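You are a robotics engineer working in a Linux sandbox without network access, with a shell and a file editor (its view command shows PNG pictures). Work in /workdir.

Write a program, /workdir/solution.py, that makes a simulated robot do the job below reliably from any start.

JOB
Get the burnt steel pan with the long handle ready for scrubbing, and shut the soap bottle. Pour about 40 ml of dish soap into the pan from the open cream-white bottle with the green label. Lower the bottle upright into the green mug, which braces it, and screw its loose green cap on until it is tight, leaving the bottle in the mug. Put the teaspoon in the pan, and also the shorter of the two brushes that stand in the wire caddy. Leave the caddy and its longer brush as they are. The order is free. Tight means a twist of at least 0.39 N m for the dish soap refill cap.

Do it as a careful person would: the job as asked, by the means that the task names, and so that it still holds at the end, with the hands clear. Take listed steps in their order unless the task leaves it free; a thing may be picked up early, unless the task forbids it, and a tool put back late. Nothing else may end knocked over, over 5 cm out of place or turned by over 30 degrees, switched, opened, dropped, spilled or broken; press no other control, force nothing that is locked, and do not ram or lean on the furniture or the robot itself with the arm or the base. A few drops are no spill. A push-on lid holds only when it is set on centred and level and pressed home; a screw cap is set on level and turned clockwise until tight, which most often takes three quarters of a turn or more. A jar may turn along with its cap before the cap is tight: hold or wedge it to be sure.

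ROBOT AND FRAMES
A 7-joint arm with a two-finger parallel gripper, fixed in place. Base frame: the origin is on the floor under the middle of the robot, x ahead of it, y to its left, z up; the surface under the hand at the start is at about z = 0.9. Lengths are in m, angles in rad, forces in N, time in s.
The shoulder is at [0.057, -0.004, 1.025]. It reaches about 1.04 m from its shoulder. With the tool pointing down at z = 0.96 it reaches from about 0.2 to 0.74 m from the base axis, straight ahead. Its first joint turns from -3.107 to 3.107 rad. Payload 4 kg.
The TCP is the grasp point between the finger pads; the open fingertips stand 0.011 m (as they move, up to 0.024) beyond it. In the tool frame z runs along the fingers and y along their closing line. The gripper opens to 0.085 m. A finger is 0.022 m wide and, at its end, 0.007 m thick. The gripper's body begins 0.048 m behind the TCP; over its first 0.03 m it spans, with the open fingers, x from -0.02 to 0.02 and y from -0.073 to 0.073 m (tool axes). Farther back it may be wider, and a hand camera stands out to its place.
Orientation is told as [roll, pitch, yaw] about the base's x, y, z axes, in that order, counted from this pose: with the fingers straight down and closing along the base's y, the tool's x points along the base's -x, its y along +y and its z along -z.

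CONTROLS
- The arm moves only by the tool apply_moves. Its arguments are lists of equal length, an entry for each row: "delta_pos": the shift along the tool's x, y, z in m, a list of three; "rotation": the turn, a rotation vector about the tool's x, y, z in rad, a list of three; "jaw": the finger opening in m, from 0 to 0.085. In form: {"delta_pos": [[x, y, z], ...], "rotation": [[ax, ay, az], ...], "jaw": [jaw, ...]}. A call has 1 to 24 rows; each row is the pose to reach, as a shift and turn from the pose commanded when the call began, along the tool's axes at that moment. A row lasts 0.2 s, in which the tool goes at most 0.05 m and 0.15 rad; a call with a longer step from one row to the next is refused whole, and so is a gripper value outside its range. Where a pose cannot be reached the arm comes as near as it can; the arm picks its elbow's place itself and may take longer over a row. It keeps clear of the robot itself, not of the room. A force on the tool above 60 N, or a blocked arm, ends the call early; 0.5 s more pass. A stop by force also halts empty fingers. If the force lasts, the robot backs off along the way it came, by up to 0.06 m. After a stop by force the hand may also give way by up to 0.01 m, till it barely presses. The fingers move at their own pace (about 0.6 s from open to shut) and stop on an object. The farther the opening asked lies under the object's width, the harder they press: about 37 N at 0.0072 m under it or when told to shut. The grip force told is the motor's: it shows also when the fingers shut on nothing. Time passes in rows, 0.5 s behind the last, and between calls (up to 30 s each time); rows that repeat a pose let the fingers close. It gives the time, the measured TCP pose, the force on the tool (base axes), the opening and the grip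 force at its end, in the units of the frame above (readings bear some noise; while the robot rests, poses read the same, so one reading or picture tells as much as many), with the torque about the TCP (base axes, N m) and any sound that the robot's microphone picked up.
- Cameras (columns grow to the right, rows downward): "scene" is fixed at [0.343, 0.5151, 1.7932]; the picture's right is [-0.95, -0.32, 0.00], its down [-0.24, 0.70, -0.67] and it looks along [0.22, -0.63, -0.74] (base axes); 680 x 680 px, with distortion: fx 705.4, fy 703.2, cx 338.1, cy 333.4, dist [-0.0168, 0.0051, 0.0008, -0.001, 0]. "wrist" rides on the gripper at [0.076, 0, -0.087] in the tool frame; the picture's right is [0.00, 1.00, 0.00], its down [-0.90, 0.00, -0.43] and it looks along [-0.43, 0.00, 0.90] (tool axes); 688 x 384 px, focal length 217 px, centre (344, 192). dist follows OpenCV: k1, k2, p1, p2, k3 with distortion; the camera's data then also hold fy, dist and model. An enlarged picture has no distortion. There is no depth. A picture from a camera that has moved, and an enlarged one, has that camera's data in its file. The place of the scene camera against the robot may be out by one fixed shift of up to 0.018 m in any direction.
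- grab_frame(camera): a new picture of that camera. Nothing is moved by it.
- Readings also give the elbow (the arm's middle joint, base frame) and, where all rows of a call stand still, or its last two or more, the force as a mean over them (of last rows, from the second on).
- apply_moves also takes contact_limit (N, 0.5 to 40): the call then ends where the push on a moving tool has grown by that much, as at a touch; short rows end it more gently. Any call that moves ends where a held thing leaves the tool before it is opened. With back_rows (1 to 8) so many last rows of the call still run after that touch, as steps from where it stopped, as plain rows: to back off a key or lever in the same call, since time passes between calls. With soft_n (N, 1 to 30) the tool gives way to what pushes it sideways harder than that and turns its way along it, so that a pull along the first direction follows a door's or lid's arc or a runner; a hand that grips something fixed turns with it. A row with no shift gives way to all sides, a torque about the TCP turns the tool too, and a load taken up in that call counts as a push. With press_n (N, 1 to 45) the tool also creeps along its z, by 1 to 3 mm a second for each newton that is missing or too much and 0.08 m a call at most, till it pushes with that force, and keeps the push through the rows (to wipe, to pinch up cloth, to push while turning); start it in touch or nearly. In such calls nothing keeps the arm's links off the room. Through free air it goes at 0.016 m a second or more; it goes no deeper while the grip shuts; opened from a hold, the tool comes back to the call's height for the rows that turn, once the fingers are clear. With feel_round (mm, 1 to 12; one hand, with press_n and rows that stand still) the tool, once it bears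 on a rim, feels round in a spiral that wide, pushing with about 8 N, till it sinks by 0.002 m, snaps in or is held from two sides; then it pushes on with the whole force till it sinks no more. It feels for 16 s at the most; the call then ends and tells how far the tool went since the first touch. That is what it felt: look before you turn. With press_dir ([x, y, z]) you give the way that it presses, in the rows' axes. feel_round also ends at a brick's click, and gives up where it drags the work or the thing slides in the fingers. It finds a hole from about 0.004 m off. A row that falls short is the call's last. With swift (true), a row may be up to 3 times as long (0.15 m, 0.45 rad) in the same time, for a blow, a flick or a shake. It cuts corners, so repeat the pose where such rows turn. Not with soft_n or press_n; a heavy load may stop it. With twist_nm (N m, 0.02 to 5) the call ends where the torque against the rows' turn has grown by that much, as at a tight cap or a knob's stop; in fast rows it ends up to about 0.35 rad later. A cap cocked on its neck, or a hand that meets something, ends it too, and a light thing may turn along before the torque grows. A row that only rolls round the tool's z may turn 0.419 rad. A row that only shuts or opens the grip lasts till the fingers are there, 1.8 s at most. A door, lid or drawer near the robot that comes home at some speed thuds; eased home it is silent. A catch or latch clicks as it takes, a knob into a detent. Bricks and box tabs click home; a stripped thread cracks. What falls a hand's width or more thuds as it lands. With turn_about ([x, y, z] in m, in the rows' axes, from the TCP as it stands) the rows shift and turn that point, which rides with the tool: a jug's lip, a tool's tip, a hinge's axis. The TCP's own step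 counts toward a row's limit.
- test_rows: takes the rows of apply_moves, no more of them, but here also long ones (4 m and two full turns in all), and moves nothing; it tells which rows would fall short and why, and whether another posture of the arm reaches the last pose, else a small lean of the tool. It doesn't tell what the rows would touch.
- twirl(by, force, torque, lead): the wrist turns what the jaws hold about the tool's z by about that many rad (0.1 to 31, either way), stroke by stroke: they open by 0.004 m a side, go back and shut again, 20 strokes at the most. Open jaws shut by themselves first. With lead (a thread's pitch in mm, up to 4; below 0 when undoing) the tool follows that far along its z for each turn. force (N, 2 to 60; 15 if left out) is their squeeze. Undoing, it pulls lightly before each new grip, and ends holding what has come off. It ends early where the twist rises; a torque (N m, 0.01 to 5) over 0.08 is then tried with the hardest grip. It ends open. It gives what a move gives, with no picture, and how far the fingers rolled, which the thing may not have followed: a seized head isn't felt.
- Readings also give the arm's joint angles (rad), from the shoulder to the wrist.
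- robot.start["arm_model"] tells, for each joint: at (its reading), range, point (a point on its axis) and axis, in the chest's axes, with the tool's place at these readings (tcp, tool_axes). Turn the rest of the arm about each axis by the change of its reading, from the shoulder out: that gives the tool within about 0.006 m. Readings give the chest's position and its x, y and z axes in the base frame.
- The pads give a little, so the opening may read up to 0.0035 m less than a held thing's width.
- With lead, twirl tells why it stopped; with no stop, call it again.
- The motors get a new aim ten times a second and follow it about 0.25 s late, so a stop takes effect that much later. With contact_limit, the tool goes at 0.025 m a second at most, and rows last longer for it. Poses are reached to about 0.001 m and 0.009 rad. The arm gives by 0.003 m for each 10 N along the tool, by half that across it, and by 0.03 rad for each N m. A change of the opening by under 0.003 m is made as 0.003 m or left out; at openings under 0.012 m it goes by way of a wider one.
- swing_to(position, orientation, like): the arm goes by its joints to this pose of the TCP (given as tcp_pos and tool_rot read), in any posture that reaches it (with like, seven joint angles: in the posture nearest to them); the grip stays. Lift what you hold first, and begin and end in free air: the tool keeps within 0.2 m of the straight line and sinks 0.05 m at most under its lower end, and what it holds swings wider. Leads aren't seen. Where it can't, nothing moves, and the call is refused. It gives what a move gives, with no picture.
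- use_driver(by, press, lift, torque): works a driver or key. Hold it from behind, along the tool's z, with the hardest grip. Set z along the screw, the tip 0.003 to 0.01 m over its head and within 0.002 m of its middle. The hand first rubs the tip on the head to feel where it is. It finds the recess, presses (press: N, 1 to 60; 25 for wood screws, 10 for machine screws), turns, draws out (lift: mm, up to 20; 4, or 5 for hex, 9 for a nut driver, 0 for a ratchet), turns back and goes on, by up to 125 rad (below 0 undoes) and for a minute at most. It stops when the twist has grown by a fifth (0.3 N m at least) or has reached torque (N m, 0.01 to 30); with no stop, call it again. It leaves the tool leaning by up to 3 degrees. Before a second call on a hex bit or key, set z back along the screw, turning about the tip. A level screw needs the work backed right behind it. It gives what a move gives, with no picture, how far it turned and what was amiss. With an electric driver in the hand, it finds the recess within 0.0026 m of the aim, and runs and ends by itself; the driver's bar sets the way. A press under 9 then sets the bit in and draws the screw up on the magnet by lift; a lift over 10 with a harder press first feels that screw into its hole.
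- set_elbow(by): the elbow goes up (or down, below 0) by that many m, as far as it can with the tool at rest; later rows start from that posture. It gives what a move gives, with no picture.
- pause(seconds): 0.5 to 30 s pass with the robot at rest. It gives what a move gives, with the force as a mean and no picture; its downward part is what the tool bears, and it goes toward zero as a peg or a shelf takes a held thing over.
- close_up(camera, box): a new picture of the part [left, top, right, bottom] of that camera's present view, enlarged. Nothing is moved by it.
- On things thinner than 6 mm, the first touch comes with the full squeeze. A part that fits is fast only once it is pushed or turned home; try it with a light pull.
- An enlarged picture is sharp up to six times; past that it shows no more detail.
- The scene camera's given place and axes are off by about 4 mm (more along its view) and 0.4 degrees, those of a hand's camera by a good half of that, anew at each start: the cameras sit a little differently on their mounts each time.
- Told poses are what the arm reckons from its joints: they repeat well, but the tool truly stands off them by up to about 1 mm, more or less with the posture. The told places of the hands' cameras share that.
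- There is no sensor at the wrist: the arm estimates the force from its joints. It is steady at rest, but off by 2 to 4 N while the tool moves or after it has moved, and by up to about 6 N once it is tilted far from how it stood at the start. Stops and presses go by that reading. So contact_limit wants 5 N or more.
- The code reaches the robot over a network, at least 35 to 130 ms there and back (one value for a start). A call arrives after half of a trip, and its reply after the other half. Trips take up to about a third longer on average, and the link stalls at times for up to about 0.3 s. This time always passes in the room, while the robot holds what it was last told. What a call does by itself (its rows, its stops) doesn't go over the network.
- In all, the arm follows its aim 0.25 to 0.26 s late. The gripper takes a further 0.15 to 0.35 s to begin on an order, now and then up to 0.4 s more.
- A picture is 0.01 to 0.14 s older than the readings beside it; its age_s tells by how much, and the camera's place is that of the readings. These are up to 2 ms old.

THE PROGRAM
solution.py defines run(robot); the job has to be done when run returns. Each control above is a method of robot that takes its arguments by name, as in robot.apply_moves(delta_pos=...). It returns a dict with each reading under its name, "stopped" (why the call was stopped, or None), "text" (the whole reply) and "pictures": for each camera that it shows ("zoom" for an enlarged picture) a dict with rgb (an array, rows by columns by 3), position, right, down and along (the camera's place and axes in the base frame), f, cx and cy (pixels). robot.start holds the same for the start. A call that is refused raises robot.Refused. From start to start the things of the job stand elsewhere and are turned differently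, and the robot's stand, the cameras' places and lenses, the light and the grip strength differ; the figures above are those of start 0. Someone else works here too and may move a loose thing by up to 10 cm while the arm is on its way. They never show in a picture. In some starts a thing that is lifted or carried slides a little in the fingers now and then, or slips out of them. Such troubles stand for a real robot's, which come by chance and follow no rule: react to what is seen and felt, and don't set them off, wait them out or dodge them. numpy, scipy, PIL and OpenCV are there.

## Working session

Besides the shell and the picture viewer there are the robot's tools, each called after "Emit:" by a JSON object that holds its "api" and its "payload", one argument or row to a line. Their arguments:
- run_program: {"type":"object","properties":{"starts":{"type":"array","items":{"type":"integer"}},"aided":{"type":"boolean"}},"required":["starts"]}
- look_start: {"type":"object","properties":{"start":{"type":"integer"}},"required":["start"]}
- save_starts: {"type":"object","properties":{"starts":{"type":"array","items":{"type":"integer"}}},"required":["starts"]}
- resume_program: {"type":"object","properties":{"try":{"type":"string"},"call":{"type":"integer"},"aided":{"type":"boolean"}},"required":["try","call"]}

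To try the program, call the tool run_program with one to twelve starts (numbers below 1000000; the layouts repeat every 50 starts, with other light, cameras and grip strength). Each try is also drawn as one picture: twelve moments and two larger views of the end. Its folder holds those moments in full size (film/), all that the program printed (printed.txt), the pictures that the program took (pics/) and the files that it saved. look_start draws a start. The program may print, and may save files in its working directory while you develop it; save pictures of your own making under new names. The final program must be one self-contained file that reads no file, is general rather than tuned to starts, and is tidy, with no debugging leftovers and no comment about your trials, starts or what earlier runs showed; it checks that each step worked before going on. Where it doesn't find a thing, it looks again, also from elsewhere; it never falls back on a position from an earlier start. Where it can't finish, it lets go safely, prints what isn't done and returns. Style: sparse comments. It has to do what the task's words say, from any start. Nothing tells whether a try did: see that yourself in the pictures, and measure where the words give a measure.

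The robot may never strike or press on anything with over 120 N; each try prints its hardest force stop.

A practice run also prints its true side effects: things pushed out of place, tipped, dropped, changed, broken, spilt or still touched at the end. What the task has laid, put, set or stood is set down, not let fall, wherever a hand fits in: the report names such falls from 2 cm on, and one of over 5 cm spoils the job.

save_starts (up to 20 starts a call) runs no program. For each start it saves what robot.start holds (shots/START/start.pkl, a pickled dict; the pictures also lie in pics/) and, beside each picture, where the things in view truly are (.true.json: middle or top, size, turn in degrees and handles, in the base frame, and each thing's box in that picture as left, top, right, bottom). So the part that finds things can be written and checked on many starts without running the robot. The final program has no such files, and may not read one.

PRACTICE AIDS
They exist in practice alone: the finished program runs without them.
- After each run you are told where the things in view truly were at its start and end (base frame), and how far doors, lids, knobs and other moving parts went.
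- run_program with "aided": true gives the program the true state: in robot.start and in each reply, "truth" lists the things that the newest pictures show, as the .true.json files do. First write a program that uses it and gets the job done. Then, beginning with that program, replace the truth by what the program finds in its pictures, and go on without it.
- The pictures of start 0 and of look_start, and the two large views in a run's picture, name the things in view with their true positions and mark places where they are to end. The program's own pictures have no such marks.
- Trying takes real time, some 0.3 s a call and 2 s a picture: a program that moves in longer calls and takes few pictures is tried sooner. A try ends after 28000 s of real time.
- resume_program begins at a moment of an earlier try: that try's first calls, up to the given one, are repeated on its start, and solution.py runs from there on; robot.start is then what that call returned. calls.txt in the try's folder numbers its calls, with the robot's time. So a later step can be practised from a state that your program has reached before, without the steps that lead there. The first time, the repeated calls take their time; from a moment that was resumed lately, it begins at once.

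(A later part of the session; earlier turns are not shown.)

```bash
cd /workdir && cat dev/src/b_arm.py
```

```text
def post_distance(P, centre, radius, top):
    out = np.hypot(P[:, 0] - centre[0], P[:, 1] - centre[1]) - radius
    return corner_distance(out, P[:, 2] - COUNTER - top)


def corner_distance(*gaps):
    gaps = np.array(gaps)
    return np.linalg.norm(np.maximum(gaps, 0), axis=0) + np.minimum(gaps.max(axis=0), 0)


def rod_distance(P, a, b, radius):
    along = np.clip((P - a) @ (b - a) / ((b - a) @ (b - a)), 0, 1)
    return np.linalg.norm(P - a - along[:, None] * (b - a), axis=1) - radius


class World:
    """Where the things were last seen, and how near a set of spheres comes to them."""

    def __init__(self):
        self.at = {}
        self.facing = {}
        self.inward = None
        self.spots = []

    def braced(self):
        return {"bottle", "mug"} <= set(self.at) and apart(self.at["bottle"], self.at["mug"]) < MUG_R

    def note(self, name, place, facing):
        """Takes in a sighting; the mug goes with the bottle that stands in it."""
        if name == "bottle" and self.braced():
            self.at["mug"] = above(place + (self.at["mug"] - place) * 0.002 / max(apart(self.at["mug"], place), 0.002))
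        self.at[name], self.facing[name] = place, facing

    def along(self):
        """The direction along the wall from the pan toward the caddy."""
        left = np.cross(UP, self.inward)
        return left * np.sign((self.at["caddy"] - self.at["pan"]) @ left)

    def distances(self, P):
        at, facing = self.at, self.facing
        yield "counter", P[:, 2] - COUNTER
        if "bottle" in at:
            for radius, top in ((BOTTLE_R, 0.145), (0.027, 0.163), (0.02, 0.2)):
                yield "bottle", post_distance(P, at["bottle"], radius, top)
        if "mug" in at:
            yield "mug", post_distance(P, at["mug"], MUG_R, MUG_H)
            yield "mug", post_distance(P, at["mug"] + 0.06 * heading(facing["mug"]), 0.017, 0.085)
        if "cap" in at:
            yield "cap", post_distance(P, at["cap"], CAP_R, CAP_H)
        for name, radius in (("spoon", 0.012), ("brush", 0.035)):
            if name in at:
                half = 0.06 * heading(facing.get(name) or 0.0)
                yield name, rod_distance(P, at[name] - half, at[name] + half, radius)
        if "pan" in at:
            wall = np.abs(np.hypot(*(P - at["pan"]).T[:2]) - PAN_R + 0.003) - 0.004
            yield "pan", corner_distance(wall, P[:, 2] - COUNTER - PAN_H)
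            way = heading(facing["pan"])
            yield "pan", rod_distance(P, above(at["pan"], 0.056) + PAN_R * way,
                                      above(at["pan"], 0.087) + (PAN_REACH - 0.01) * way, 0.013)
        if self.inward is None:
            return
        depth = P @ self.inward
        yield "wall", max(at["pan"] @ self.inward + PAN_R, at["caddy"] @ self.inward + 0.12) - depth
        front, side, height = at["caddy"] @ self.inward - depth, (P - at["caddy"]) @ self.along(), P[:, 2] - COUNTER
        for reach, half, top in ((0.04, 0.155, 0.095), (0.012, 0.142, 0.165), (0.045, 0.12, 0.165)):
            yield "caddy", corner_distance(front - reach, np.abs(side) - half, height - top)
        yield "caddy", corner_distance(front - 0.04, np.abs(side - 0.03) - 0.08, height - 0.25)
        yield "tap", corner_distance(front - 0.22, np.abs(side - 0.2) - 0.04, height - 0.40)

    def clearance(self, spheres, skip=()):
        return min((float((d - spheres[:, 3]).min()) for name, d in self.distances(spheres[:, :3]) if name not in skip),
                   default=1.0)


def between(a, b, step, swivel):
    """Poses from a to b, at most a step and a swivel apart."""
    spin = turn_of(a[1].T @ b[1])
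    count = int(max(1, np.ceil(np.linalg.norm(b[0] - a[0]) / step), np.ceil(np.linalg.norm(spin) / swivel)))
    return [(a[0] + (b[0] - a[0]) * k / count, a[1] @ turn(spin * k / count)) for k in range(1, count + 1)]


def through(poses, step, swivel):
    return poses[:1] + [pose for a, b in zip(poses, poses[1:]) for pose in between(a, b, step, swivel)]


def placed(spheres, p, R):
    return np.c_[spheres[:, :3] @ R.T + p, spheres[:, 3]]


LIFTS = ((0, 0), (0, 0.04), (0.3, 0), (0.3, 0.05), (0, 0.1), (0.6, 0), (0.6, 0.06), (0.3, 0.12), (0, 0.18))


class Arm:
    def __init__(self, robot, world):
        self.robot, self.world = robot, world
        self.model = Kinematics(robot.start)
        self.jaw = OPEN
        self.load = NOTHING
        self.sag = 0.0  # how much lower the hand stands than the arm reckons
        self.note(robot.start)

    def note(self, reply):
        self.p = np.array(reply["tcp_pos"])
        self.R = Rotation.from_euler("xyz", reply["tool_rot"]).as_matrix() @ DOWNWARD
        self.q = np.array(reply["joint angles"])
        self.width = reply["gripper_width"]
        self.force, self.torque = np.array(reply.get("mean force", reply["force"])), np.array(reply["torque"])
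        self.stopped = reply["stopped"]

    def rows(self, poses, **options):
        self.note(self.robot.apply_moves(delta_pos=[(self.R.T @ (p - self.p)).tolist() for p, _ in poses],
                                         rotation=[turn_of(self.R.T @ R).tolist() for _, R in poses],
                                         jaw=[float(self.jaw)] * len(poses), **options))

    def trace(self, poses, step=0.04, swivel=0.12, **options):
        """Moves through the poses; False where the arm was stopped or fell short."""
        path = through([(self.p, self.R)] + poses, step, swivel)[1:]
        size = int(np.ceil(len(path) / np.ceil(len(path) / 24)))
        for k in range(0, len(path), size):
            part = path[k:k + size]
            self.rows(part, **options)
            if not self.stopped and not self.near(*part[-1], 0.006, 0.025) and self.near(*part[-1], 0.03, 0.1):
                self.rows(part[-1:], **options)
            if self.stopped or not self.near(*part[-1], 0.006, 0.025):
                return False
        return True

    def move(self, poses, **options):
        if not self.trace(poses, **options):
            raise Trouble(self.hindrance())

    def hindrance(self):
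        return self.stopped.split(";")[0] if self.stopped else "the arm did not get to its pose"

    def go(self, p, R=None, **options):
        return self.trace([(p, self.R if R is None else R)], **options)

    def near(self, p, R, shift, angle):
        return np.linalg.norm(p - self.p) < shift and np.linalg.norm(turn_of(self.R.T @ R)) < angle

    def settle(self, p, R, shift=0.001, angle=0.008):
        for _ in range(4):
            if self.near(p, R, shift, angle):
                return
            self.go(p, R)

    def feel(self, p, R=None, limit=6.0, step=0.003):
        """Creeps toward the pose; True where something was touched on the way."""
        self.go(p, R, step=step, contact_limit=limit)
        return bool(self.stopped)

    def withdraw(self, p):
        """Draws the hand off a thing; parting from it can end the first call."""
        self.go(p, step=0.02) or self.go(p, step=0.02)

    def grip(self, jaw):
        if jaw != self.jaw:
            self.jaw = jaw
            self.rows([(self.p, self.R)] * 2)

    def wait(self, seconds):
        self.note(self.robot.pause(seconds=seconds))

    def lift_elbow(self):
        """Rows let the elbow drift sideways and down."""
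        if abs(self.q[2]) > 0.5:
            self.note(self.robot.set_elbow(by=0.2))

    def body(self, p, R, q=None, jaw=None):
        """Spheres over the hand and its load and, given a posture, over the arm's links."""
        parts = [placed(np.vstack([hand_spheres(self.width if jaw is None else jaw), self.load]), p, R)]
        if q is not None:
            points, axes = self.model.forward(q)[2:]
            shoulder, elbow, wrist = points[1::2]
            parts += [beads(shoulder, elbow, 0.052, 10)[2:], beads(elbow, wrist, 0.052, 8)]
            for end, bow in ((shoulder, -axes[3]), (wrist, axes[3])):
                parts.append(beads(elbow + 0.05 * bow, elbow + 0.11 * unit(end - elbow) + 0.04 * bow, 0.05, 3))
        return np.vstack(parts)

    def room(self, poses, skip=(), jaw=None, q=None):
        """The least clearance along the poses and the postures that reach them; -1 where one is out of reach."""
        least, postures = 1.0, []
        for p, R in poses:
            q = self.model.solve(p, R) if q is None else self.model.follow(q, p, R)
            if q is None or self.model.margin(q) < 0.06:
                return -1.0, None
            least = min(least, self.world.clearance(self.body(p, R, q, jaw), skip))
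            postures.append(q)
        return least, np.array(postures)

    def choose(self, options, skip=(), jaw=None, onward=False, need=0.003, enough=0.03, nimble=True):
        """Of (cost, poses, label) options, the poses and label with most room and ease for the arm."""
        best, chosen = -np.inf, None
        for cost, poses, label in sorted(options, key=lambda option: option[0]):
            if 2.0 - cost <= best:
                break
            path = through([(self.p, self.R)] * onward + poses, 0.06, 0.25)[onward:]
            room, postures = self.room(path, skip, jaw, self.q if onward else None)
            if room < need:
                continue
            ease = min(min(self.model.margin(q) + 0.1, abs(q[5]) if nimble else 1.0) for q in postures)
            rating = np.sqrt(min(room / enough, 1.0)) + min(ease / 0.35, 1.0) - cost
            if rating > best:
                best, chosen = rating, (poses, label)
        if chosen is None:
            raise Trouble("there is no room for the hand")
        return chosen

    def stations(self, a, b, splits=2):
        """Postures to swing through from a to b, so that the hand does not sag on its way."""
        middle = (a + b) / 2
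        ends = [self.model.forward(q)[0][2] for q in (a, b)]
        lowest = min(self.model.forward(q)[0][2] for q in np.linspace(a, b, 7))
        p, R = self.model.forward(middle)[:2]
        if splits == 0 or lowest > min(ends) - 0.03:
            return [b]
        middle = self.model.follow(middle, np.r_[p[:2], np.mean(ends)], R)
        return [b] if middle is None else self.stations(a, middle, splits - 1) + self.stations(middle, b, splits - 1)

    def swing_room(self, stations):
        postures = [q for a, b in zip(stations, stations[1:]) for q in np.linspace(a, b, int(np.abs(b - a).max() / 0.08) + 3)]
        return min(self.world.clearance(self.body(*self.model.forward(q)[:2], q)) for q in postures)

    def swing(self, q, splits=2):
        p, R = self.model.forward(q)[:2]
        try:
            self.note(self.robot.swing_to(position=p.tolist(), like=q.tolist(),
                                          orientation=Rotation.from_matrix(R @ DOWNWARD).as_euler("xyz").tolist()))
        except self.robot.Refused:
            self.stopped = None
            return splits > 0 and self.swing((self.q + q) / 2, splits - 1) and self.swing(q, splits - 1)
        return not self.stopped

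    def raised(self, p, R, q, height):
        """The pose lifted to that height, leant and drawn back as far as reach and room require, and its posture."""
        out, side = heading(self.model.radial(p) + np.array([0, np.pi / 2]))
        need = min(0.02, self.room([(p, R)], q=q)[0] - 0.003)
        most, found = -1.0, ((p, R), q)
        for lean, back in LIFTS:
            top = above(p, max(height, p[2] - COUNTER)) - back * out, turn(-lean * side) @ R
            room, postures = self.room(between((p, R), top, 0.05, 0.2), q=q)
            if postures is not None and room > need:
                room = self.world.clearance(self.body(*top, postures[-1]))
                if room > most + 0.005:
                    most, found = room, (top, postures[-1])
                if most > 0.03:
                    break
        return found

    def rise(self):
        """Lifts the hand to above the tallest of the loose things."""
        if self.p[2] < COUNTER + 0.23:
            self.go(*self.raised(self.p, self.R, self.q, 0.26)[0], step=0.03)

    def travel(self, p, R, detour=True):
        """Goes through free air to the pose, over whatever is in the way."""
        goal = self.model.solve(p, R)
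        if goal is None:
            raise Trouble("a pose is out of reach")
        routes = []
        for height in (0.0, 0.16, 0.24, 0.30, 0.36):
            (first, a), (second, b) = self.raised(self.p, self.R, self.q, height), self.raised(p, R, goal, height)
            room, postures = self.room(between(first, second, 0.04, 0.12), q=a)
            if room > 0 and np.abs(np.diff([a, *postures], axis=0)).max() < 0.4 and np.abs(postures[-1] - b).max() < 1.3:
                routes.append((min(room, 0.035) + 0.002, [first, second], []))
            stations = self.stations(a, b)
            routes.append((min(self.swing_room([a] + stations), 0.035), [first], stations))
            if max(route[0] for route in routes) >= 0.035:
                break
        room, poses, stations = max(routes, key=lambda route: route[0])
        if room < 0.004 and detour:
            azimuth = self.model.radial((self.p + p) / 2)
            self.travel(above(self.model.shoulder + 0.5 * heading(azimuth), 0.36), tool_axes(azimuth, 0.9), False)
            return self.travel(p, R, False)
        if room < 0.004:
            raise Trouble("no free way was found")
        if not self.near(*poses[-1], 0.003, 0.015):
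            self.move(poses)
        for q in stations:
            if not self.swing(q) and (self.stopped or not self.go(*self.model.forward(q)[:2])):
                raise Trouble(self.hindrance())
        if not stations:
            self.lift_elbow()
        if not self.near(p, R, 0.003, 0.015):
            self.move([(p, R)], step=0.03)
```

View /workdir/runs/057_start641/film.png

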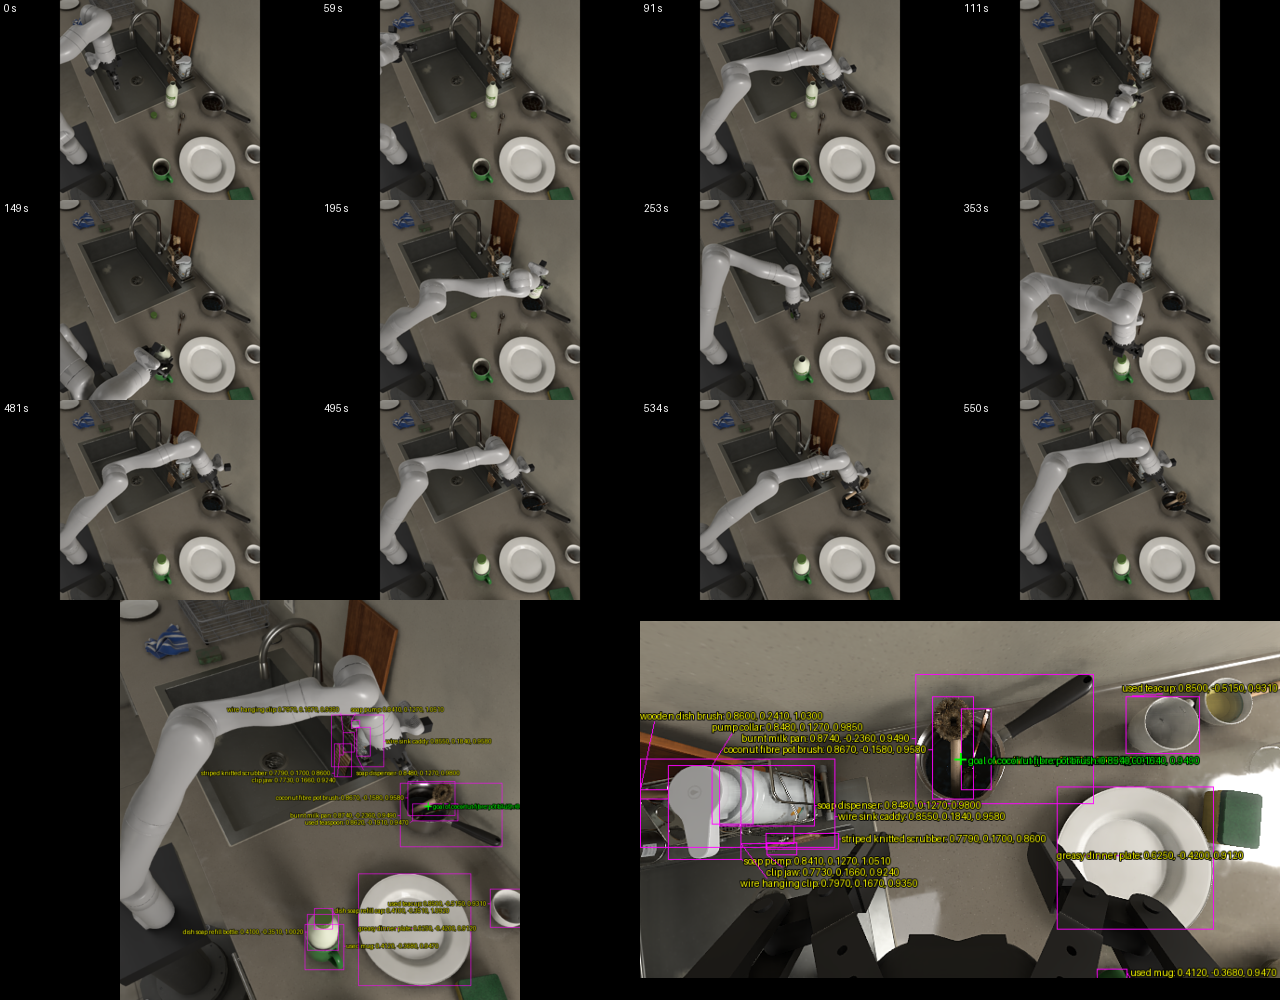

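```bash
cd /workdir/dev && diff -rq src src_056; cat src/[a-g]_*.py rec.py > ../solution.py; cat src/g_job.py
```

```text
class Job:
    def __init__(self, robot):
        self.world = World()
        self.arm = Arm(robot, self.world)
        self.eyes = Eyes(robot, self.arm, self.world)
        self.plan = Planner(self.arm, self.world)
        self.held = self.rest = self.hold = self.full = self.floor = None
        self.poured, self.eagerness = 0.0, 6.0
        self.idle, self.seated, self.missed = [], [], {}

    def close_in(self, name, ready, grasp):
        """Goes from the ready pose to the grasp, as long as the thing is seen to stay where it was."""
        arm, world = self.arm, self.world
        planned = world.at[name]
        # Near pictures aren't asked again where they have once missed a thing that had not moved.
        sure = name in self.missed and apart(self.missed.pop(name), planned) < 0.005
        for share in (1 / 3, 2 / 3, 1.0) if name == "bottle" else (1.0,):
            if not (sure or self.eyes.check(name, 0.007)):
                return False
            p = ready[0] + share * (grasp[0] - ready[0]) + (world.at[name] - planned) * [1, 1, 0]
            if arm.feel(p, grasp[1], limit=12.0, step=0.005):
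                return False
        arm.settle(p, grasp[1])
        return sure or self.eyes.check(name, 0.007)

    def clasp(self, name):
        arm = self.arm
        arm.grip(0.0)
        self.held, self.rest = name, (arm.p, arm.R)
        if not self.holding():
            raise Trouble(f"the fingers did not close on the {name}")

    def holding(self):
        return abs(self.arm.width - WIDTHS[self.held]) < 0.0045

    def take(self, name, ready, grasp):
        place, facing = self.world.at[name], self.world.facing.get(name)
        self.arm.grip(JAWS[name])
        self.arm.travel(*ready)
        if not self.close_in(name, ready, grasp):
            self.arm.go(*ready, step=0.02)
            self.world.note(name, place, facing)
            self.missed[name] = place
            raise Trouble(f"the {name} was not where the hand went for it")
        self.clasp(name)

    def lift(self, poses, step=0.015):
        if not self.arm.trace(poses, step=step) or not self.holding():
            raise Trouble(f"the {self.held} did not come up with the hand")
        self.world.at.pop(self.held, None)

    def release(self):
        """Opens the fingers and draws them back."""
        arm = self.arm
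        arm.grip(max(JAWS[self.held], min(arm.width + 0.01, OPEN)))
        self.world.at[self.held] = above(arm.p)
        self.held, arm.load = None, NOTHING
        arm.withdraw(arm.p - 0.08 * arm.R[:, 2])

    def put_down(self):
        """Sets the held thing down on a free spot of the counter."""
        arm = self.arm
        spot = self.plan.free_spot(0.04)
        if self.held == "bottle":
            way, azimuth = self.plan.stand(self.hold, spot, ("counter",))
            arm.move(way, step=0.025, swivel=0.09)
            p, R = self.hold.upright(spot - 0.01 * UP, azimuth)
        else:
            over, (p, R) = self.plan.set_down(self.rest, spot, JAWS[self.held])
            arm.travel(*over)
        arm.feel(p - 0.001 * UP, R, limit=7.0, step=0.005)
        self.release()

    def let_go(self):
        """Frees the hand after a trouble and lifts it clear."""
        arm = self.arm
        arm.wait(1.0)
        if self.held and self.holding() and apart(arm.p, self.rest[0]) > 0.02:
            with contextlib.suppress(Trouble):
                self.put_down()
        if self.held:
            if arm.width > 0.003:
                arm.feel(np.r_[arm.p[:2], self.rest[0][2]], limit=7.0, step=0.005)
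            self.release()
        arm.rise()
        arm.grip(OPEN)

    def gauge(self, view):
        p, R = view.hand()
        level = soap_level(view, p + R @ self.hold.seen, R @ self.hold.axis)
        return level and millilitres(level)

    def take_bottle(self):
        """Grips the standing bottle and reads how much has been poured from it."""
        self.eyes.find("bottle")
        self.take("bottle", *self.plan.bottle_grasp())
        seen, view = self.eyes.gripped_mouth()
        self.hold = Hold(seen, view.hand()[1].T @ UP)
        self.arm.load = self.hold.spheres()
        volume = self.gauge(view)
        if volume is None:
            raise Trouble("the soap in the bottle is not seen")
        self.full = self.full or volume
        self.poured = self.full - volume
        say("standing", round(volume, 1), round(self.poured, 1))

    def regard_bottle(self, bumped=False):
        """Whether the bottle has kept its place in the fingers, and the millilitres in it."""
        seen, view = self.eyes.held_mouth(self.hold.seen)
        steady = self.hold.steady(seen)
        log("held", (1000 * (seen - self.hold.seen)).round(1))
        self.hold = self.hold.slid(seen, bumped)
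        self.arm.load = self.hold.spheres()
        return steady, self.gauge(view)

    def carry(self, poses, name):
        self.arm.move(poses, step=0.025, swivel=0.09)
        if self.eyes.moved(name):
            raise Trouble(f"the {name} has been moved")

    def slant(self):
        return np.arccos(min((self.arm.R @ self.hold.axis)[2], 1.0))

    def tip(self, stance, wanted):
        """Holds the bottle over its brim for as long as the wanted millilitres need; gives the excess and the time."""
        arm, volume = self.arm, self.full - self.poured
        brim = brim_angle(volume)
        angle = brim_angle(volume + self.eagerness - optimize.brentq(lambda x: outflow(x, 3.9) - wanted, 1, 300))

        def rolled(angles):
            return [self.hold.tipped(*stance, a) for a in angles]

        try:
            self.carry(rolled(np.linspace(0, brim - 0.25, 15)), "pan")
            arm.move(rolled([brim - 0.15, brim - 0.06, brim]))
            arm.trace(rolled([angle]))
            excess = max(volume - capacity(self.slant()) + self.eagerness, 1.0)
            seconds = 0.9 + 0.2 * np.arange(20)
            count = int(np.abs(outflow(excess, seconds) - wanted).argmin())
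            self.poured += outflow(excess, seconds[count])
            back = through([(arm.p, arm.R)] + rolled(self.slant() - 0.1 * np.arange(1, 6)), 0.04, 0.14)[1:6]
            arm.rows([(arm.p, arm.R)] * count + back)
        finally:
            arm.trace(rolled(np.linspace(max(self.slant() - 0.1, 0.0), 0, 10)))
        arm.wait(1.0)
        return excess, seconds[count]

    def pour(self):
        """Pours dose by dose; False where the reading is in doubt or the bottle needs a new grip."""
        first = self.hold
        for _ in range(8):
            poured, lacking = self.poured, DOSE - self.poured
            if lacking < LEEWAY:
                return True
            self.arm.lift_elbow()
            way, stance = self.plan.pour(self.hold, brim_angle(self.full - poured) + 0.12)
            self.arm.move(way, step=0.025, swivel=0.09)
            steady, before = self.regard_bottle()
            if np.linalg.norm(self.hold.seen - first.seen) > 0.015:
                break
            if not steady:
                continue
            excess, seconds = self.tip(stance, 0.88 * lacking - 1.0)
            steady, after = self.regard_bottle()
            say("dose", stance[2], round(excess), round(seconds, 1), round(self.poured - poured), before and round(before, 1), after and round(after, 1), steady)
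            expected = self.poured - poured
            if not (steady and before and after and 0.7 * expected - 2.5 < before - after < 1.3 * expected + 6):
                break
            self.poured = poured + (1 - FILM) * (before - after)
            self.eagerness += optimize.brentq(lambda x: outflow(x, seconds) - max(before - after, 2.0), 1, 500) - excess
        return False

    def stand_in_mug(self):
        """Lowers the bottle till it stands, trying round about where it meets the mug's rim."""
        arm, place = self.arm, above(self.world.at["mug"], MUG_FLOOR)
        arm.lift_elbow()
        way, azimuth = self.plan.stand(self.hold, place, ("counter", "mug", "cap", "spoon"))
        self.carry(way, "mug")
        for ahead, aside in ((0, 0), (1, 0), (-1, 0), (0, 1), (0, -1), (2, 0), (-2, 0)):
            self.regard_bottle(bumped=bool(ahead or aside))
            spot = place + 0.004 * turn(azimuth * UP) @ [ahead, aside, 0]
            over = self.hold.upright(above(spot, MUG_H + 0.01), azimuth)
            arm.settle(*over)
            arm.feel(*self.hold.upright(above(spot, -0.004), azimuth), limit=7.0, step=0.005)
            log("foot", (arm.p + arm.R @ self.hold.foot).round(4))
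            if not self.holding():
                break
            if (arm.p + arm.R @ self.hold.foot)[2] < COUNTER + 0.02:
                return
            arm.go(*over, step=0.01)
        raise Trouble("the bottle does not go down into the mug")

    def soap(self):
        self.eyes.find("pan")
        if not self.world.braced():
            self.eyes.find("mug")
        self.take_bottle()
        measured = self.world.braced() and self.poured > DOSE - LEEWAY
        if not measured:
            self.lift([(above(self.arm.p, BOTTLE_GRIP_H + CARRY_H), self.arm.R)])
            measured = self.pour()
            self.stand_in_mug()
        self.release()
        if not self.eyes.bottle_in_mug():
            self.eyes.find("mug")
            raise Trouble("the bottle does not stand in the mug")
        if not measured:
            raise Trouble("the dose is not measured out")

    def right_cap(self):
        """Finds the cap and, where it has fallen over, turns it till it lies on its opening."""
        for _ in range(5):
            self.arm.grip(OPEN)
            self.eyes.find("cap")
            opening = self.eyes.cap_opening()
            if opening[2] < -0.5:
                return
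            grasp, rest = self.plan.cap_turn(opening)
            self.take("cap", *grasp)
            self.lift([(self.arm.p + 0.05 * UP, self.arm.R)])
            self.rest = rest
            self.put_down()
        raise Trouble("the cap does not come to lie on its opening")

    def slip_on(self, under, R):
        """Feels for the neck's rim, hooks the slanted cap over it and levels it; gives the opening's place, or None."""
        arm, mouth = self.arm, self.world.at["bottle"] + BOTTLE_H * UP
        way = unit(R[:, 0] * [1, 1, 0])

        def pose(ahead, height, slant=0.0):
            slanted = R @ turn([0, -slant, 0])
            return mouth + ahead * way + height * UP - slanted @ under, slanted

        arm.move([pose(0.011, 0.02)], step=0.02)
        if not arm.feel(*pose(0.011, -0.013), step=0.002):
            return None
        under = under + (mouth - arm.p - arm.R @ under)[2] * R.T @ UP
        arm.move([pose(0.004, 0.012)], step=0.01)
        under = self.eyes.held_cap(under)
        arm.move([pose(0.004, 0.012, CAP_SLANT)])
        hooked = [pose(0.004, 0.001, CAP_SLANT)] * 2 + [pose(-0.0025, -0.001, 0.92 * CAP_SLANT)] * 2
        arm.trace(hooked + [pose(-0.0025, -0.005), pose(0.0, -0.007), pose(0.0, -0.016)], 0.002, 0.05, contact_limit=7.0)
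        say("cap on", (1000 * (arm.p + arm.R @ under - mouth)).round(1), (1000 * under).round(1))
        return arm.p + arm.R @ under if (arm.p + arm.R @ under - mouth)[2] < -0.006 else None

    def set_cap(self):
        """Puts the cap on the neck, unless it is there, and gives it its first turn."""
        arm, world = self.arm, self.world
        self.eyes.find("bottle")
        if self.eyes.cap_on_bottle():
            return
        self.right_cap()
        self.take("cap", *self.plan.cap_grasp())
        level, under = arm.R, self.eyes.held_cap(arm.R.T @ (world.at["cap"] - arm.p) * [1, 0, 1])
        self.lift([(arm.p - 0.05 * arm.R[:, 2], arm.R)])
        arm.load = np.array([[*(under + level.T @ UP * CAP_H / 2), CAP_R + 0.002]])
        R = self.plan.over_neck(level, under, CAP_SLANT, JAWS["cap"])
        ready = world.at["bottle"] + (BOTTLE_H + 0.055) * UP - R @ under - 0.018 * R[:, 0] * [1, 1, 0]
        arm.travel(ready, R)
        for _ in range(3):
            if not self.eyes.check("bottle", 0.02):
                raise Trouble("the bottle's mouth is not seen under the cap")
            centre = self.slip_on(under, R)
            if centre is not None:
                turns = [turn(-angle * UP) for angle in NOTCHES]
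                arm.rows([(centre + T @ (arm.p - centre), T @ arm.R) for T in turns],
                         press_n=15, press_dir=(-arm.R.T @ UP).tolist())
                return self.release()
            arm.move([(arm.p + 0.02 * UP, arm.R), (ready, R)], step=0.02)
        raise Trouble("the cap does not go on the neck")

    def notch(self, p, R, turned):
        """Turns the hand clockwise from the given axes; gives the twist that the arm then reads."""
        arm = self.arm
        arm.rows(between((arm.p, arm.R), (p, turn(-turned * UP) @ R), 0.01, 0.08))
        return arm.torque[2]

    def twist(self):
        """The twist on the seated cap, counted from what the arm reads for the same turns in free air."""
        return float(np.mean(self.seated) - np.mean(self.idle)) if self.seated else 0.0

    def tight(self):
        return len(self.seated) > 5 and self.twist() > TIGHT

    def turned_enough(self):
        # A longer strain could turn the mug along.
        return self.tight() or len(self.seated) > 18

    def palm_round(self, p, R):
        """One stroke with the palm on the cap, whose push also holds the bottle fast. A seated cap sinks no more."""
        arm, heights = self.arm, []
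        if arm.feel(p + 0.01 * UP, R, limit=10.0, step=0.005):
            return
        self.idle += [self.notch(p + 0.01 * UP, R, turned) for turned in NOTCHES[1::2]]
        arm.settle(p + 0.008 * UP, R)
        if not arm.feel(p - 0.008 * UP, R, step=0.002):
            return
        arm.rows([(arm.p, arm.R)] * 8, press_n=45)
        for turned in NOTCHES:
            if self.turned_enough() or arm.stopped or apart(arm.p, p) > 0.007:
                return
            shift = np.r_[0.25 * (p - arm.p)[:2], np.clip(0.00025 * (arm.force[2] - PRESS), -0.003, 0.003)]
            twist = self.notch(arm.p + shift, R, turned)
            log("twist", arm.torque, arm.force.round(1), (1000 * (arm.p - p)).round(1))
            heights = heights[-7:] + [arm.p[2]]
            sinking = len(heights) < 8 or np.polyfit(NOTCHES[:8] / (2 * np.pi), heights, 1)[0] < -0.4 * CAP_PITCH
            if not sinking and twist - np.mean(self.idle) > TIGHT / 2:
                self.seated.append(twist)

    def cap(self):
        arm, world = self.arm, self.world
        if not world.braced():
            raise Trouble("the bottle does not stand in the mug")
        self.set_cap()
        arm.grip(OPEN)
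        R = self.plan.over_neck(tool_axes(0.0), np.array([0.0, 0.0, CAPPED_H - BOTTLE_H - PALM]), 0.0, OPEN)
        for _ in range(5):
            arm.travel(world.at["bottle"] + (CAPPED_H + 0.07) * UP, R)
            if not self.eyes.cap_on_bottle():
                raise Trouble("the cap is not seen on the bottle")
            if self.turned_enough():
                break
            self.palm_round(world.at["bottle"] + (CAPPED_H - PALM) * UP, R)
            say("twists", round(np.mean(self.idle[-10:]), 2), len(self.seated), round(self.twist(), 2))
            arm.withdraw(above(arm.p, MUG_FLOOR + CAPPED_H + 0.07))
        if not self.tight():
            raise Trouble("the cap was not felt to get tight")

    def rake(self, name):
        """Pushes a rod out from where the fingers cannot get round it."""
        arm = self.arm
        over, start, end = self.plan.rake(name)
        arm.grip(0.0)
        arm.travel(*over)
        arm.feel(*start, limit=8.0)
        arm.feel(arm.p + end[0] - start[0], limit=12.0)
        arm.withdraw(arm.p + 0.04 * UP)
        self.world.at[name] = self.world.at[name] + 0.02 * unit(end[0] - start[0])

    def take_rod(self, name):
        """Picks the spoon or the brush off the counter; gives its middle and the way to its head in the tool's axes."""
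        arm, world = self.arm, self.world
        self.eyes.find(name)
        try:
            grasp = self.plan.rod_grasp(name)
        except Trouble:
            self.rake(name)
            raise
        self.take(name, *grasp)
        # The brush rests on its heavy head, with its handle in the air.
        height, dip = (0.028, 0.25) if name == "brush" else (0.005, 0.0)
        middle, way = above(world.at[name], height) - arm.p, heading(world.facing[name]) - dip * UP
        self.lift([(arm.p + 0.05 * UP, arm.R)])
        return arm.R.T @ middle * [1, 0, 1], unit(arm.R.T @ way * [1, 0, 1])

    def draw_brush(self, axis):
        """Draws the short brush out of the caddy, forward from under the long one; gives the same as take_rod."""
        arm, inward = self.arm, self.world.inward
        left = np.cross(UP, inward)
        R = tool_axes(azimuth_of(inward), 1.42, -0.6 * axis @ left)
        p = above(self.world.at["caddy"], BRUSH_GRIP_H + arm.sag) - 0.014 * R[:, 2]
        self.world.at.pop("brush", None)
        arm.grip(JAWS["brush"])
        arm.move([(p - 0.06 * inward, R)])
        if arm.feel(p, R, limit=10.0, step=0.005) and not arm.near(p, R, 0.004, 0.05):
            arm.go(p - 0.08 * inward, R, step=0.02)
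            raise Trouble("the way to the brush is blocked")
        arm.grip(0.024)
        self.clasp("brush")
        leant = turn(-0.06 * left) @ R
        self.lift([(p + 0.03 * axis, R), (p + 0.066 * axis - 0.006 * inward, leant),
                   (p + 0.085 * axis - 0.025 * inward, leant)], step=0.005)
        self.rest = above(p, 0.03), tool_axes(0.0)
        arm.move([(arm.p - 0.1 * inward + 0.02 * UP, arm.R)], step=0.02)
        return np.array([0.0, 0.0, 0.014]), unit(R.T @ axis * [1, 0, 1])

    def lay(self, end, along, slope, aside):
        """Stands the held rod's end on the pan's floor and lets it lean on the rim."""
        arm = self.arm
        for _ in range(4):
            try:
                over, (p, R) = self.plan.lay(end, along, slope, aside, JAWS[self.held])
            except Trouble:
                self.put_down()
                raise
            arm.travel(*over)
            if not self.eyes.moved("pan"):
                arm.feel(p + 0.025 * UP, R, limit=8.0, step=0.005) or arm.feel(p, R, limit=7.0)
                log("laid", (arm.p - p).round(4), bool(arm.stopped), arm.width)
                if not self.holding() or (arm.p[2] < p[2] + 0.03 and not self.eyes.moved("pan")):
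                    return self.release()
                arm.move([over], step=0.02)
            self.eyes.find("pan")
        raise Trouble(f"the {self.held} does not go down into the pan")

    def stowed(self, name):
        """Whether the thing, let go of over the pan, has come to lie in it since the last look."""
        at, before = self.world.at, self.floor
        self.arm.grip(OPEN)
        self.floor = self.eyes.pan_floor()
        if before is None or name not in at or apart(at[name], at["pan"]) > 0.1 or not differ(before, self.floor):
            return False
        del at[name]
        return True

    def spoon(self):
        if self.stowed("spoon"):
            return
        middle, way = self.take_rod("spoon")
        along = way * np.sign(way[0])
        self.arm.load = beads(middle - 0.06 * along, middle + 0.03 * along, 0.008, 8)
        self.lay(middle - (SPOON_L / 2 - 0.003) * along, along, 0.6, -0.022)
        if not self.stowed("spoon"):
            raise Trouble("the spoon is not seen in the pan")

    def brush(self):
        if self.stowed("brush"):
            return
        axis = self.eyes.standing_brush()
        middle, way = self.take_rod("brush") if axis is None else self.draw_brush(axis)
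        along = way * np.sign(way[0])
        self.arm.load = np.vstack([beads(middle - 0.07 * way, middle + 0.02 * way, BRUSH_R, 8),
                                   [*(middle + 0.054 * way), 0.02]])
        self.lay(middle - (BRUSH_L / 2 - 0.003) * along + [0, 0, 0.007], along, 0.5, 0.01)
        if not self.stowed("brush"):
            raise Trouble("the brush is not seen in the pan")

    def attempt(self, step, tries):
        """Runs a step till it works; gives the last trouble where it never does."""
        troubles = (Trouble, ValueError, self.arm.robot.Refused)
        for _ in range(tries):
            try:
                return step()
            except troubles as trouble:
                last = trouble
                print(f"The {step.__name__} step was broken off: {trouble}.")
                log("TROUBLE", step.__name__, trouble, (self.arm.stopped or "")[:60])
            with contextlib.suppress(*troubles):
                self.let_go()
        return last


def run(robot):
    job = Job(robot)
    trouble = job.attempt(job.eyes.survey, 3)
    if trouble:
        print(f"Nothing is done: {trouble}.")
        return
    for step, tries, task in ((job.soap, 10, "pouring the soap and standing the bottle in the mug"),
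                              (job.cap, 6, "screwing the cap on"), (job.spoon, 8, "putting the teaspoon in the pan"),
                              (job.brush, 8, "putting the short brush in the pan")):
        trouble = job.attempt(step, tries)
        if trouble:
            print(f"Not done: {task} ({trouble}).")
    job.attempt(job.let_go, 1)
    print(f"Soap poured: {job.poured:.0f} ml. Twist on the cap: {job.twist():.2f} N m.")
```

Emit:
{"api": "run_program", "payload": {
  "starts": [641,622],
  "aided": true
}}

```text
start 641: the program ran to its end; ended at 554 s after 326 calls; force stops 0; side effects: none; picture: runs/058_start641/film.png
truly, at the start (base frame, m): dish soap refill bottle middle [0.661, -0.024, 0.995], turned -62.0 degrees; burnt milk pan middle [0.874, -0.236, 0.949], turned -72.0 degrees; used mug middle [0.414, -0.368, 0.947], turned -77.0 degrees; used teaspoon middle [0.636, -0.169, 0.907], turned 46.0 degrees; coconut fibre pot brush middle [0.813, 0.235, 1.004], turned 130.0 degrees; dish soap refill cap middle [0.53, -0.05, 0.909], turned -90.0 degrees
truly, at the end (base frame, m): dish soap refill bottle middle [0.41, -0.35, 1.002], turned -146.0 degrees; burnt milk pan middle [0.874, -0.236, 0.949], turned -72.0 degrees; used mug middle [0.412, -0.368, 0.947], turned -84.0 degrees; used teaspoon middle [0.865, -0.179, 0.945], turned 166.0 degrees; coconut fibre pot brush middle [0.867, -0.155, 0.96], turned 110.0 degrees; soap pump middle [0.841, 0.127, 1.051], slid to -0.0 (shut 0.0, open 0.011); pump collar middle [0.848, 0.127, 0.985], turned -91.0 degrees; soap dispenser middle [0.848, 0.127, 0.98], turned -91.0 degrees; clip jaw middle [0.773, 0.166, 0.924], turned to -0.0 degrees (shut -20.0,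 open 24.0); wire hanging clip middle [0.797, 0.167, 0.935], turned -90.0 degrees; greasy dinner plate middle [0.625, -0.42, 0.912], turned -90.0 degrees; dish soap refill cap middle [0.41, -0.35, 1.092], turned -121.0 degrees; wooden dish brush middle [0.86, 0.241, 1.03], turned 145.0 degrees; wire sink caddy middle [0.855, 0.184, 0.958], turned -90.0 degrees; striped knitted scrubber middle [0.779, 0.17, 0.86], its own corners [[0.775, 0.213, 0.813], [0.778, 0.137, 0.805], [0.785, 0.127, 0.906], [0.777, 0.201, 0.915]], 14% lying open; used teacup middle [0.85, -0.515, 0.931], turned -60.0 degrees
truly, parts that move: tap spout turns from 0 (shut) to 55 (open) degrees: 0 at the start, 0 to 0 on the way, 0 at the end; cutlery unit drawer slides from 0 (shut) to 565 (open) mm: 0 at the start, 0 to 0 on the way, 0 at the end; soap pump slides from 0 (shut) to 11 (open) mm: -0 at the start, -0 to -0 on the way, -0 at the end; clip jaw turns from -20 (shut) to 24 (open) degrees: -0 at the start, -0 to -0 on the way, -0 at the end; tap lever turns from 0 (shut) to 18 (open) degrees: 0 at the start, 0 to 0 on the way, 0 at the end; tap heat hub turns from 0 (shut) to 70 (open) degrees: -0 at the start, -0 to -0 on the way, -0 at the end
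standing 296.4 0.0
The soap step was broken off: the bottle did not come up with the hand.
standing 295.8 0.6
dose -1 104 3.7 34 296.4 260.2 False
The soap step was broken off: the dose is not measured out.
standing 261.5 34.9
dose -1 44 3.1 3 269.7 259.6 True
hollow 0.32 None
cap on [-0.3 -0.6 -9.5] [ 0.5  0.  26.6]
twists -0.1 0 0.0
twists -0.11 6 0.49
Soap poured: 44 ml. Twist on the cap: 0.49 N m.

start 622: the program ran to its end; ended at 514 s after 296 calls; force stops 0; side effects: none; picture: runs/058_start622/film.png
truly, at the start (base frame, m): dish soap refill bottle middle [0.636, -0.03, 0.995], turned -46.0 degrees; burnt milk pan middle [0.821, -0.102, 0.949], turned -83.0 degrees; used mug middle [0.278, -0.052, 0.947], turned -155.0 degrees; used teaspoon middle [0.562, -0.2, 0.907], turned 45.0 degrees; coconut fibre pot brush middle [0.763, 0.235, 1.004], turned 130.0 degrees; tap spout middle [0.673, 0.418, 1.193], turned to 0.0 degrees (shut 0.0, open 55.0); dish soap refill cap middle [0.48, -0.05, 0.909], turned -90.0 degrees
truly, at the end (base frame, m): dish soap refill bottle middle [0.291, -0.042, 1.002], turned -113.0 degrees; burnt milk pan middle [0.821, -0.103, 0.949], turned -83.0 degrees; used mug middle [0.274, -0.047, 0.947], turned -165.0 degrees; used teaspoon middle [0.835, -0.046, 0.947], turned -173.0 degrees; coconut fibre pot brush middle [0.822, -0.015, 0.959], turned 159.0 degrees; soap pump middle [0.791, 0.128, 1.051], slid to -0.0 (shut 0.0, open 0.011); pump collar middle [0.798, 0.127, 0.985], turned -91.0 degrees; soap dispenser middle [0.798, 0.127, 0.98], turned -91.0 degrees; wooden dish brush middle [0.81, 0.241, 1.03], turned 145.0 degrees; wire hanging clip middle [0.747, 0.168, 0.935], turned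 -90.0 degrees; wire sink caddy middle [0.805, 0.185, 0.958], turned -90.0 degrees; clip jaw middle [0.723, 0.167, 0.924], turned to -0.0 degrees (shut -20.0, open 24.0); wooden chopping board middle [0.881, 0.31, 1.093], turned -90.0 degrees; striped knitted scrubber middle [0.729, 0.17, 0.86], its own corners [[0.726, 0.213, 0.813], [0.728, 0.138, 0.805], [0.735, 0.127, 0.906], [0.727, 0.201, 0.914]], 14% lying open; tap lever middle [0.782, 0.33, 1.033], turned to 0.0 degrees (shut 0.0, open 18.0); tap heat hub middle [0.77, 0.355, 0.997], turned to -0.0 degrees (shut 0.0, open 70.0)
truly, parts that move: tap spout turns from 0 (shut) to 55 (open) degrees: 0 at the start, 0 to 0 on the way, 0 at the end; soap pump slides from 0 (shut) to 11 (open) mm: -0 at the start, -0 to -0 on the way, -0 at the end; cutlery unit drawer slides from 0 (shut) to 565 (open) mm: 0 at the start, 0 to 0 on the way, 0 at the end; clip jaw turns from -20 (shut) to 24 (open) degrees: -0 at the start, -0 to -0 on the way, -0 at the end; tap lever turns from 0 (shut) to 18 (open) degrees: 0 at the start, 0 to 0 on the way, 0 at the end; tap heat hub turns from 0 (shut) to 70 (open) degrees: -0 at the start, -0 to -0 on the way, -0 at the end
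standing 296.4 0.0
dose 1 103 3.9 34 295.1 257.0 True
dose 1 33 4.7 2 257.6 255.1 True
The soap step was broken off: the arm did not get to its pose.
standing 258.9 37.5
hollow 0.3 None
cap on [-0.3  0.5 -9.4] [ 0.5 -0.  27.2]
twists -0.16 0 0.0
twists -0.16 6 0.6
Soap poured: 37 ml. Twist on the cap: 0.60 N m.
```

```bash
cd /workdir && cp dev/final_056.py solution.py; ls -d runs/058*; grep -n -i -E "force|60 N" runs/058_start641/log.txt | cut -c1-330 | head; echo; grep -n -E "STEP" runs/058_start622/log.txt
```

```text
runs/058_start622
runs/058_start641
109:60 122.0 apply_moves let_go/feel/go p[0.6614, -0.0211, 1.0877] w0.0284 F[-1.8, 1.0, -4.0] stopped in row 3: the force on the tool changed by as much as was aske  bottle[0.661, -0.022, 0.995] y-59 t0
175:104 192.6 apply_moves soap/stand_in_mug/feel/go p[0.4129, -0.3482, 1.0326] w0.0639 F[-4.1, -2.3, -5.9] stopped in row 22: the force on the tool changed by as much as was ask  bottle[0.411, -0.35, 1.002] y-79 t1 mug[0.414, -0.368, 0.947] y-78 t0
241:145 269.4 apply_moves soap/stand_in_mug/feel/go p[0.4123, -0.3483, 1.0279] w0.0639 F[-3.8, -4.1, -5.1] stopped in row 22: the force on the tool changed by as much as was ask  bottle[0.411, -0.35, 1.002] y-54 t0 mug[0.415, -0.367, 0.947] y-78 t0
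283:171 311.7 apply_moves cap/set_cap/slip_on/feel/go p[0.4195, -0.3414, 1.1236] w0.0355 F[1.6, -2.0, 0.4] stopped in row 14: the force on the tool changed by as much as was ask  cap[0.419, -0.342, 1.106] y-35 t0
288:175 319.9 apply_moves cap/set_cap/slip_on p[0.4106, -0.3494, 1.1141] w0.0355 F[1.4, -0.2, -0.9] stopped in row 24: the force on the tool changed by as much as was ask  bottle[0.41, -0.351, 1.002] y-54 t0 mug[0.414, -0.368, 0.947] y-78 t0 cap[0.41, -0.35, 1.096] y-34 t0
312:197 365.6 apply_moves cap/palm_round/feel/go p[0.4111, -0.3499, 1.0544] w0.0852 F[2.0, -0.7, 0.7] stopped in row 7: the force on the tool changed by as much as was aske  
373:236 426.0 apply_moves cap/palm_round/feel/go p[0.4115, -0.3492, 1.0526] w0.0852 F[1.2, -0.8, 2.0] stopped in row 8: the force on the tool changed by as much as was aske  cap[0.41, -0.35, 1.092] y5 t0

2:  STEP survey 0
68:  STEP soap 39
155:  STEP soap 93
200:  STEP cap 119
357:  STEP spoon 221
400:  STEP brush 249
444:  STEP let_go 281
```

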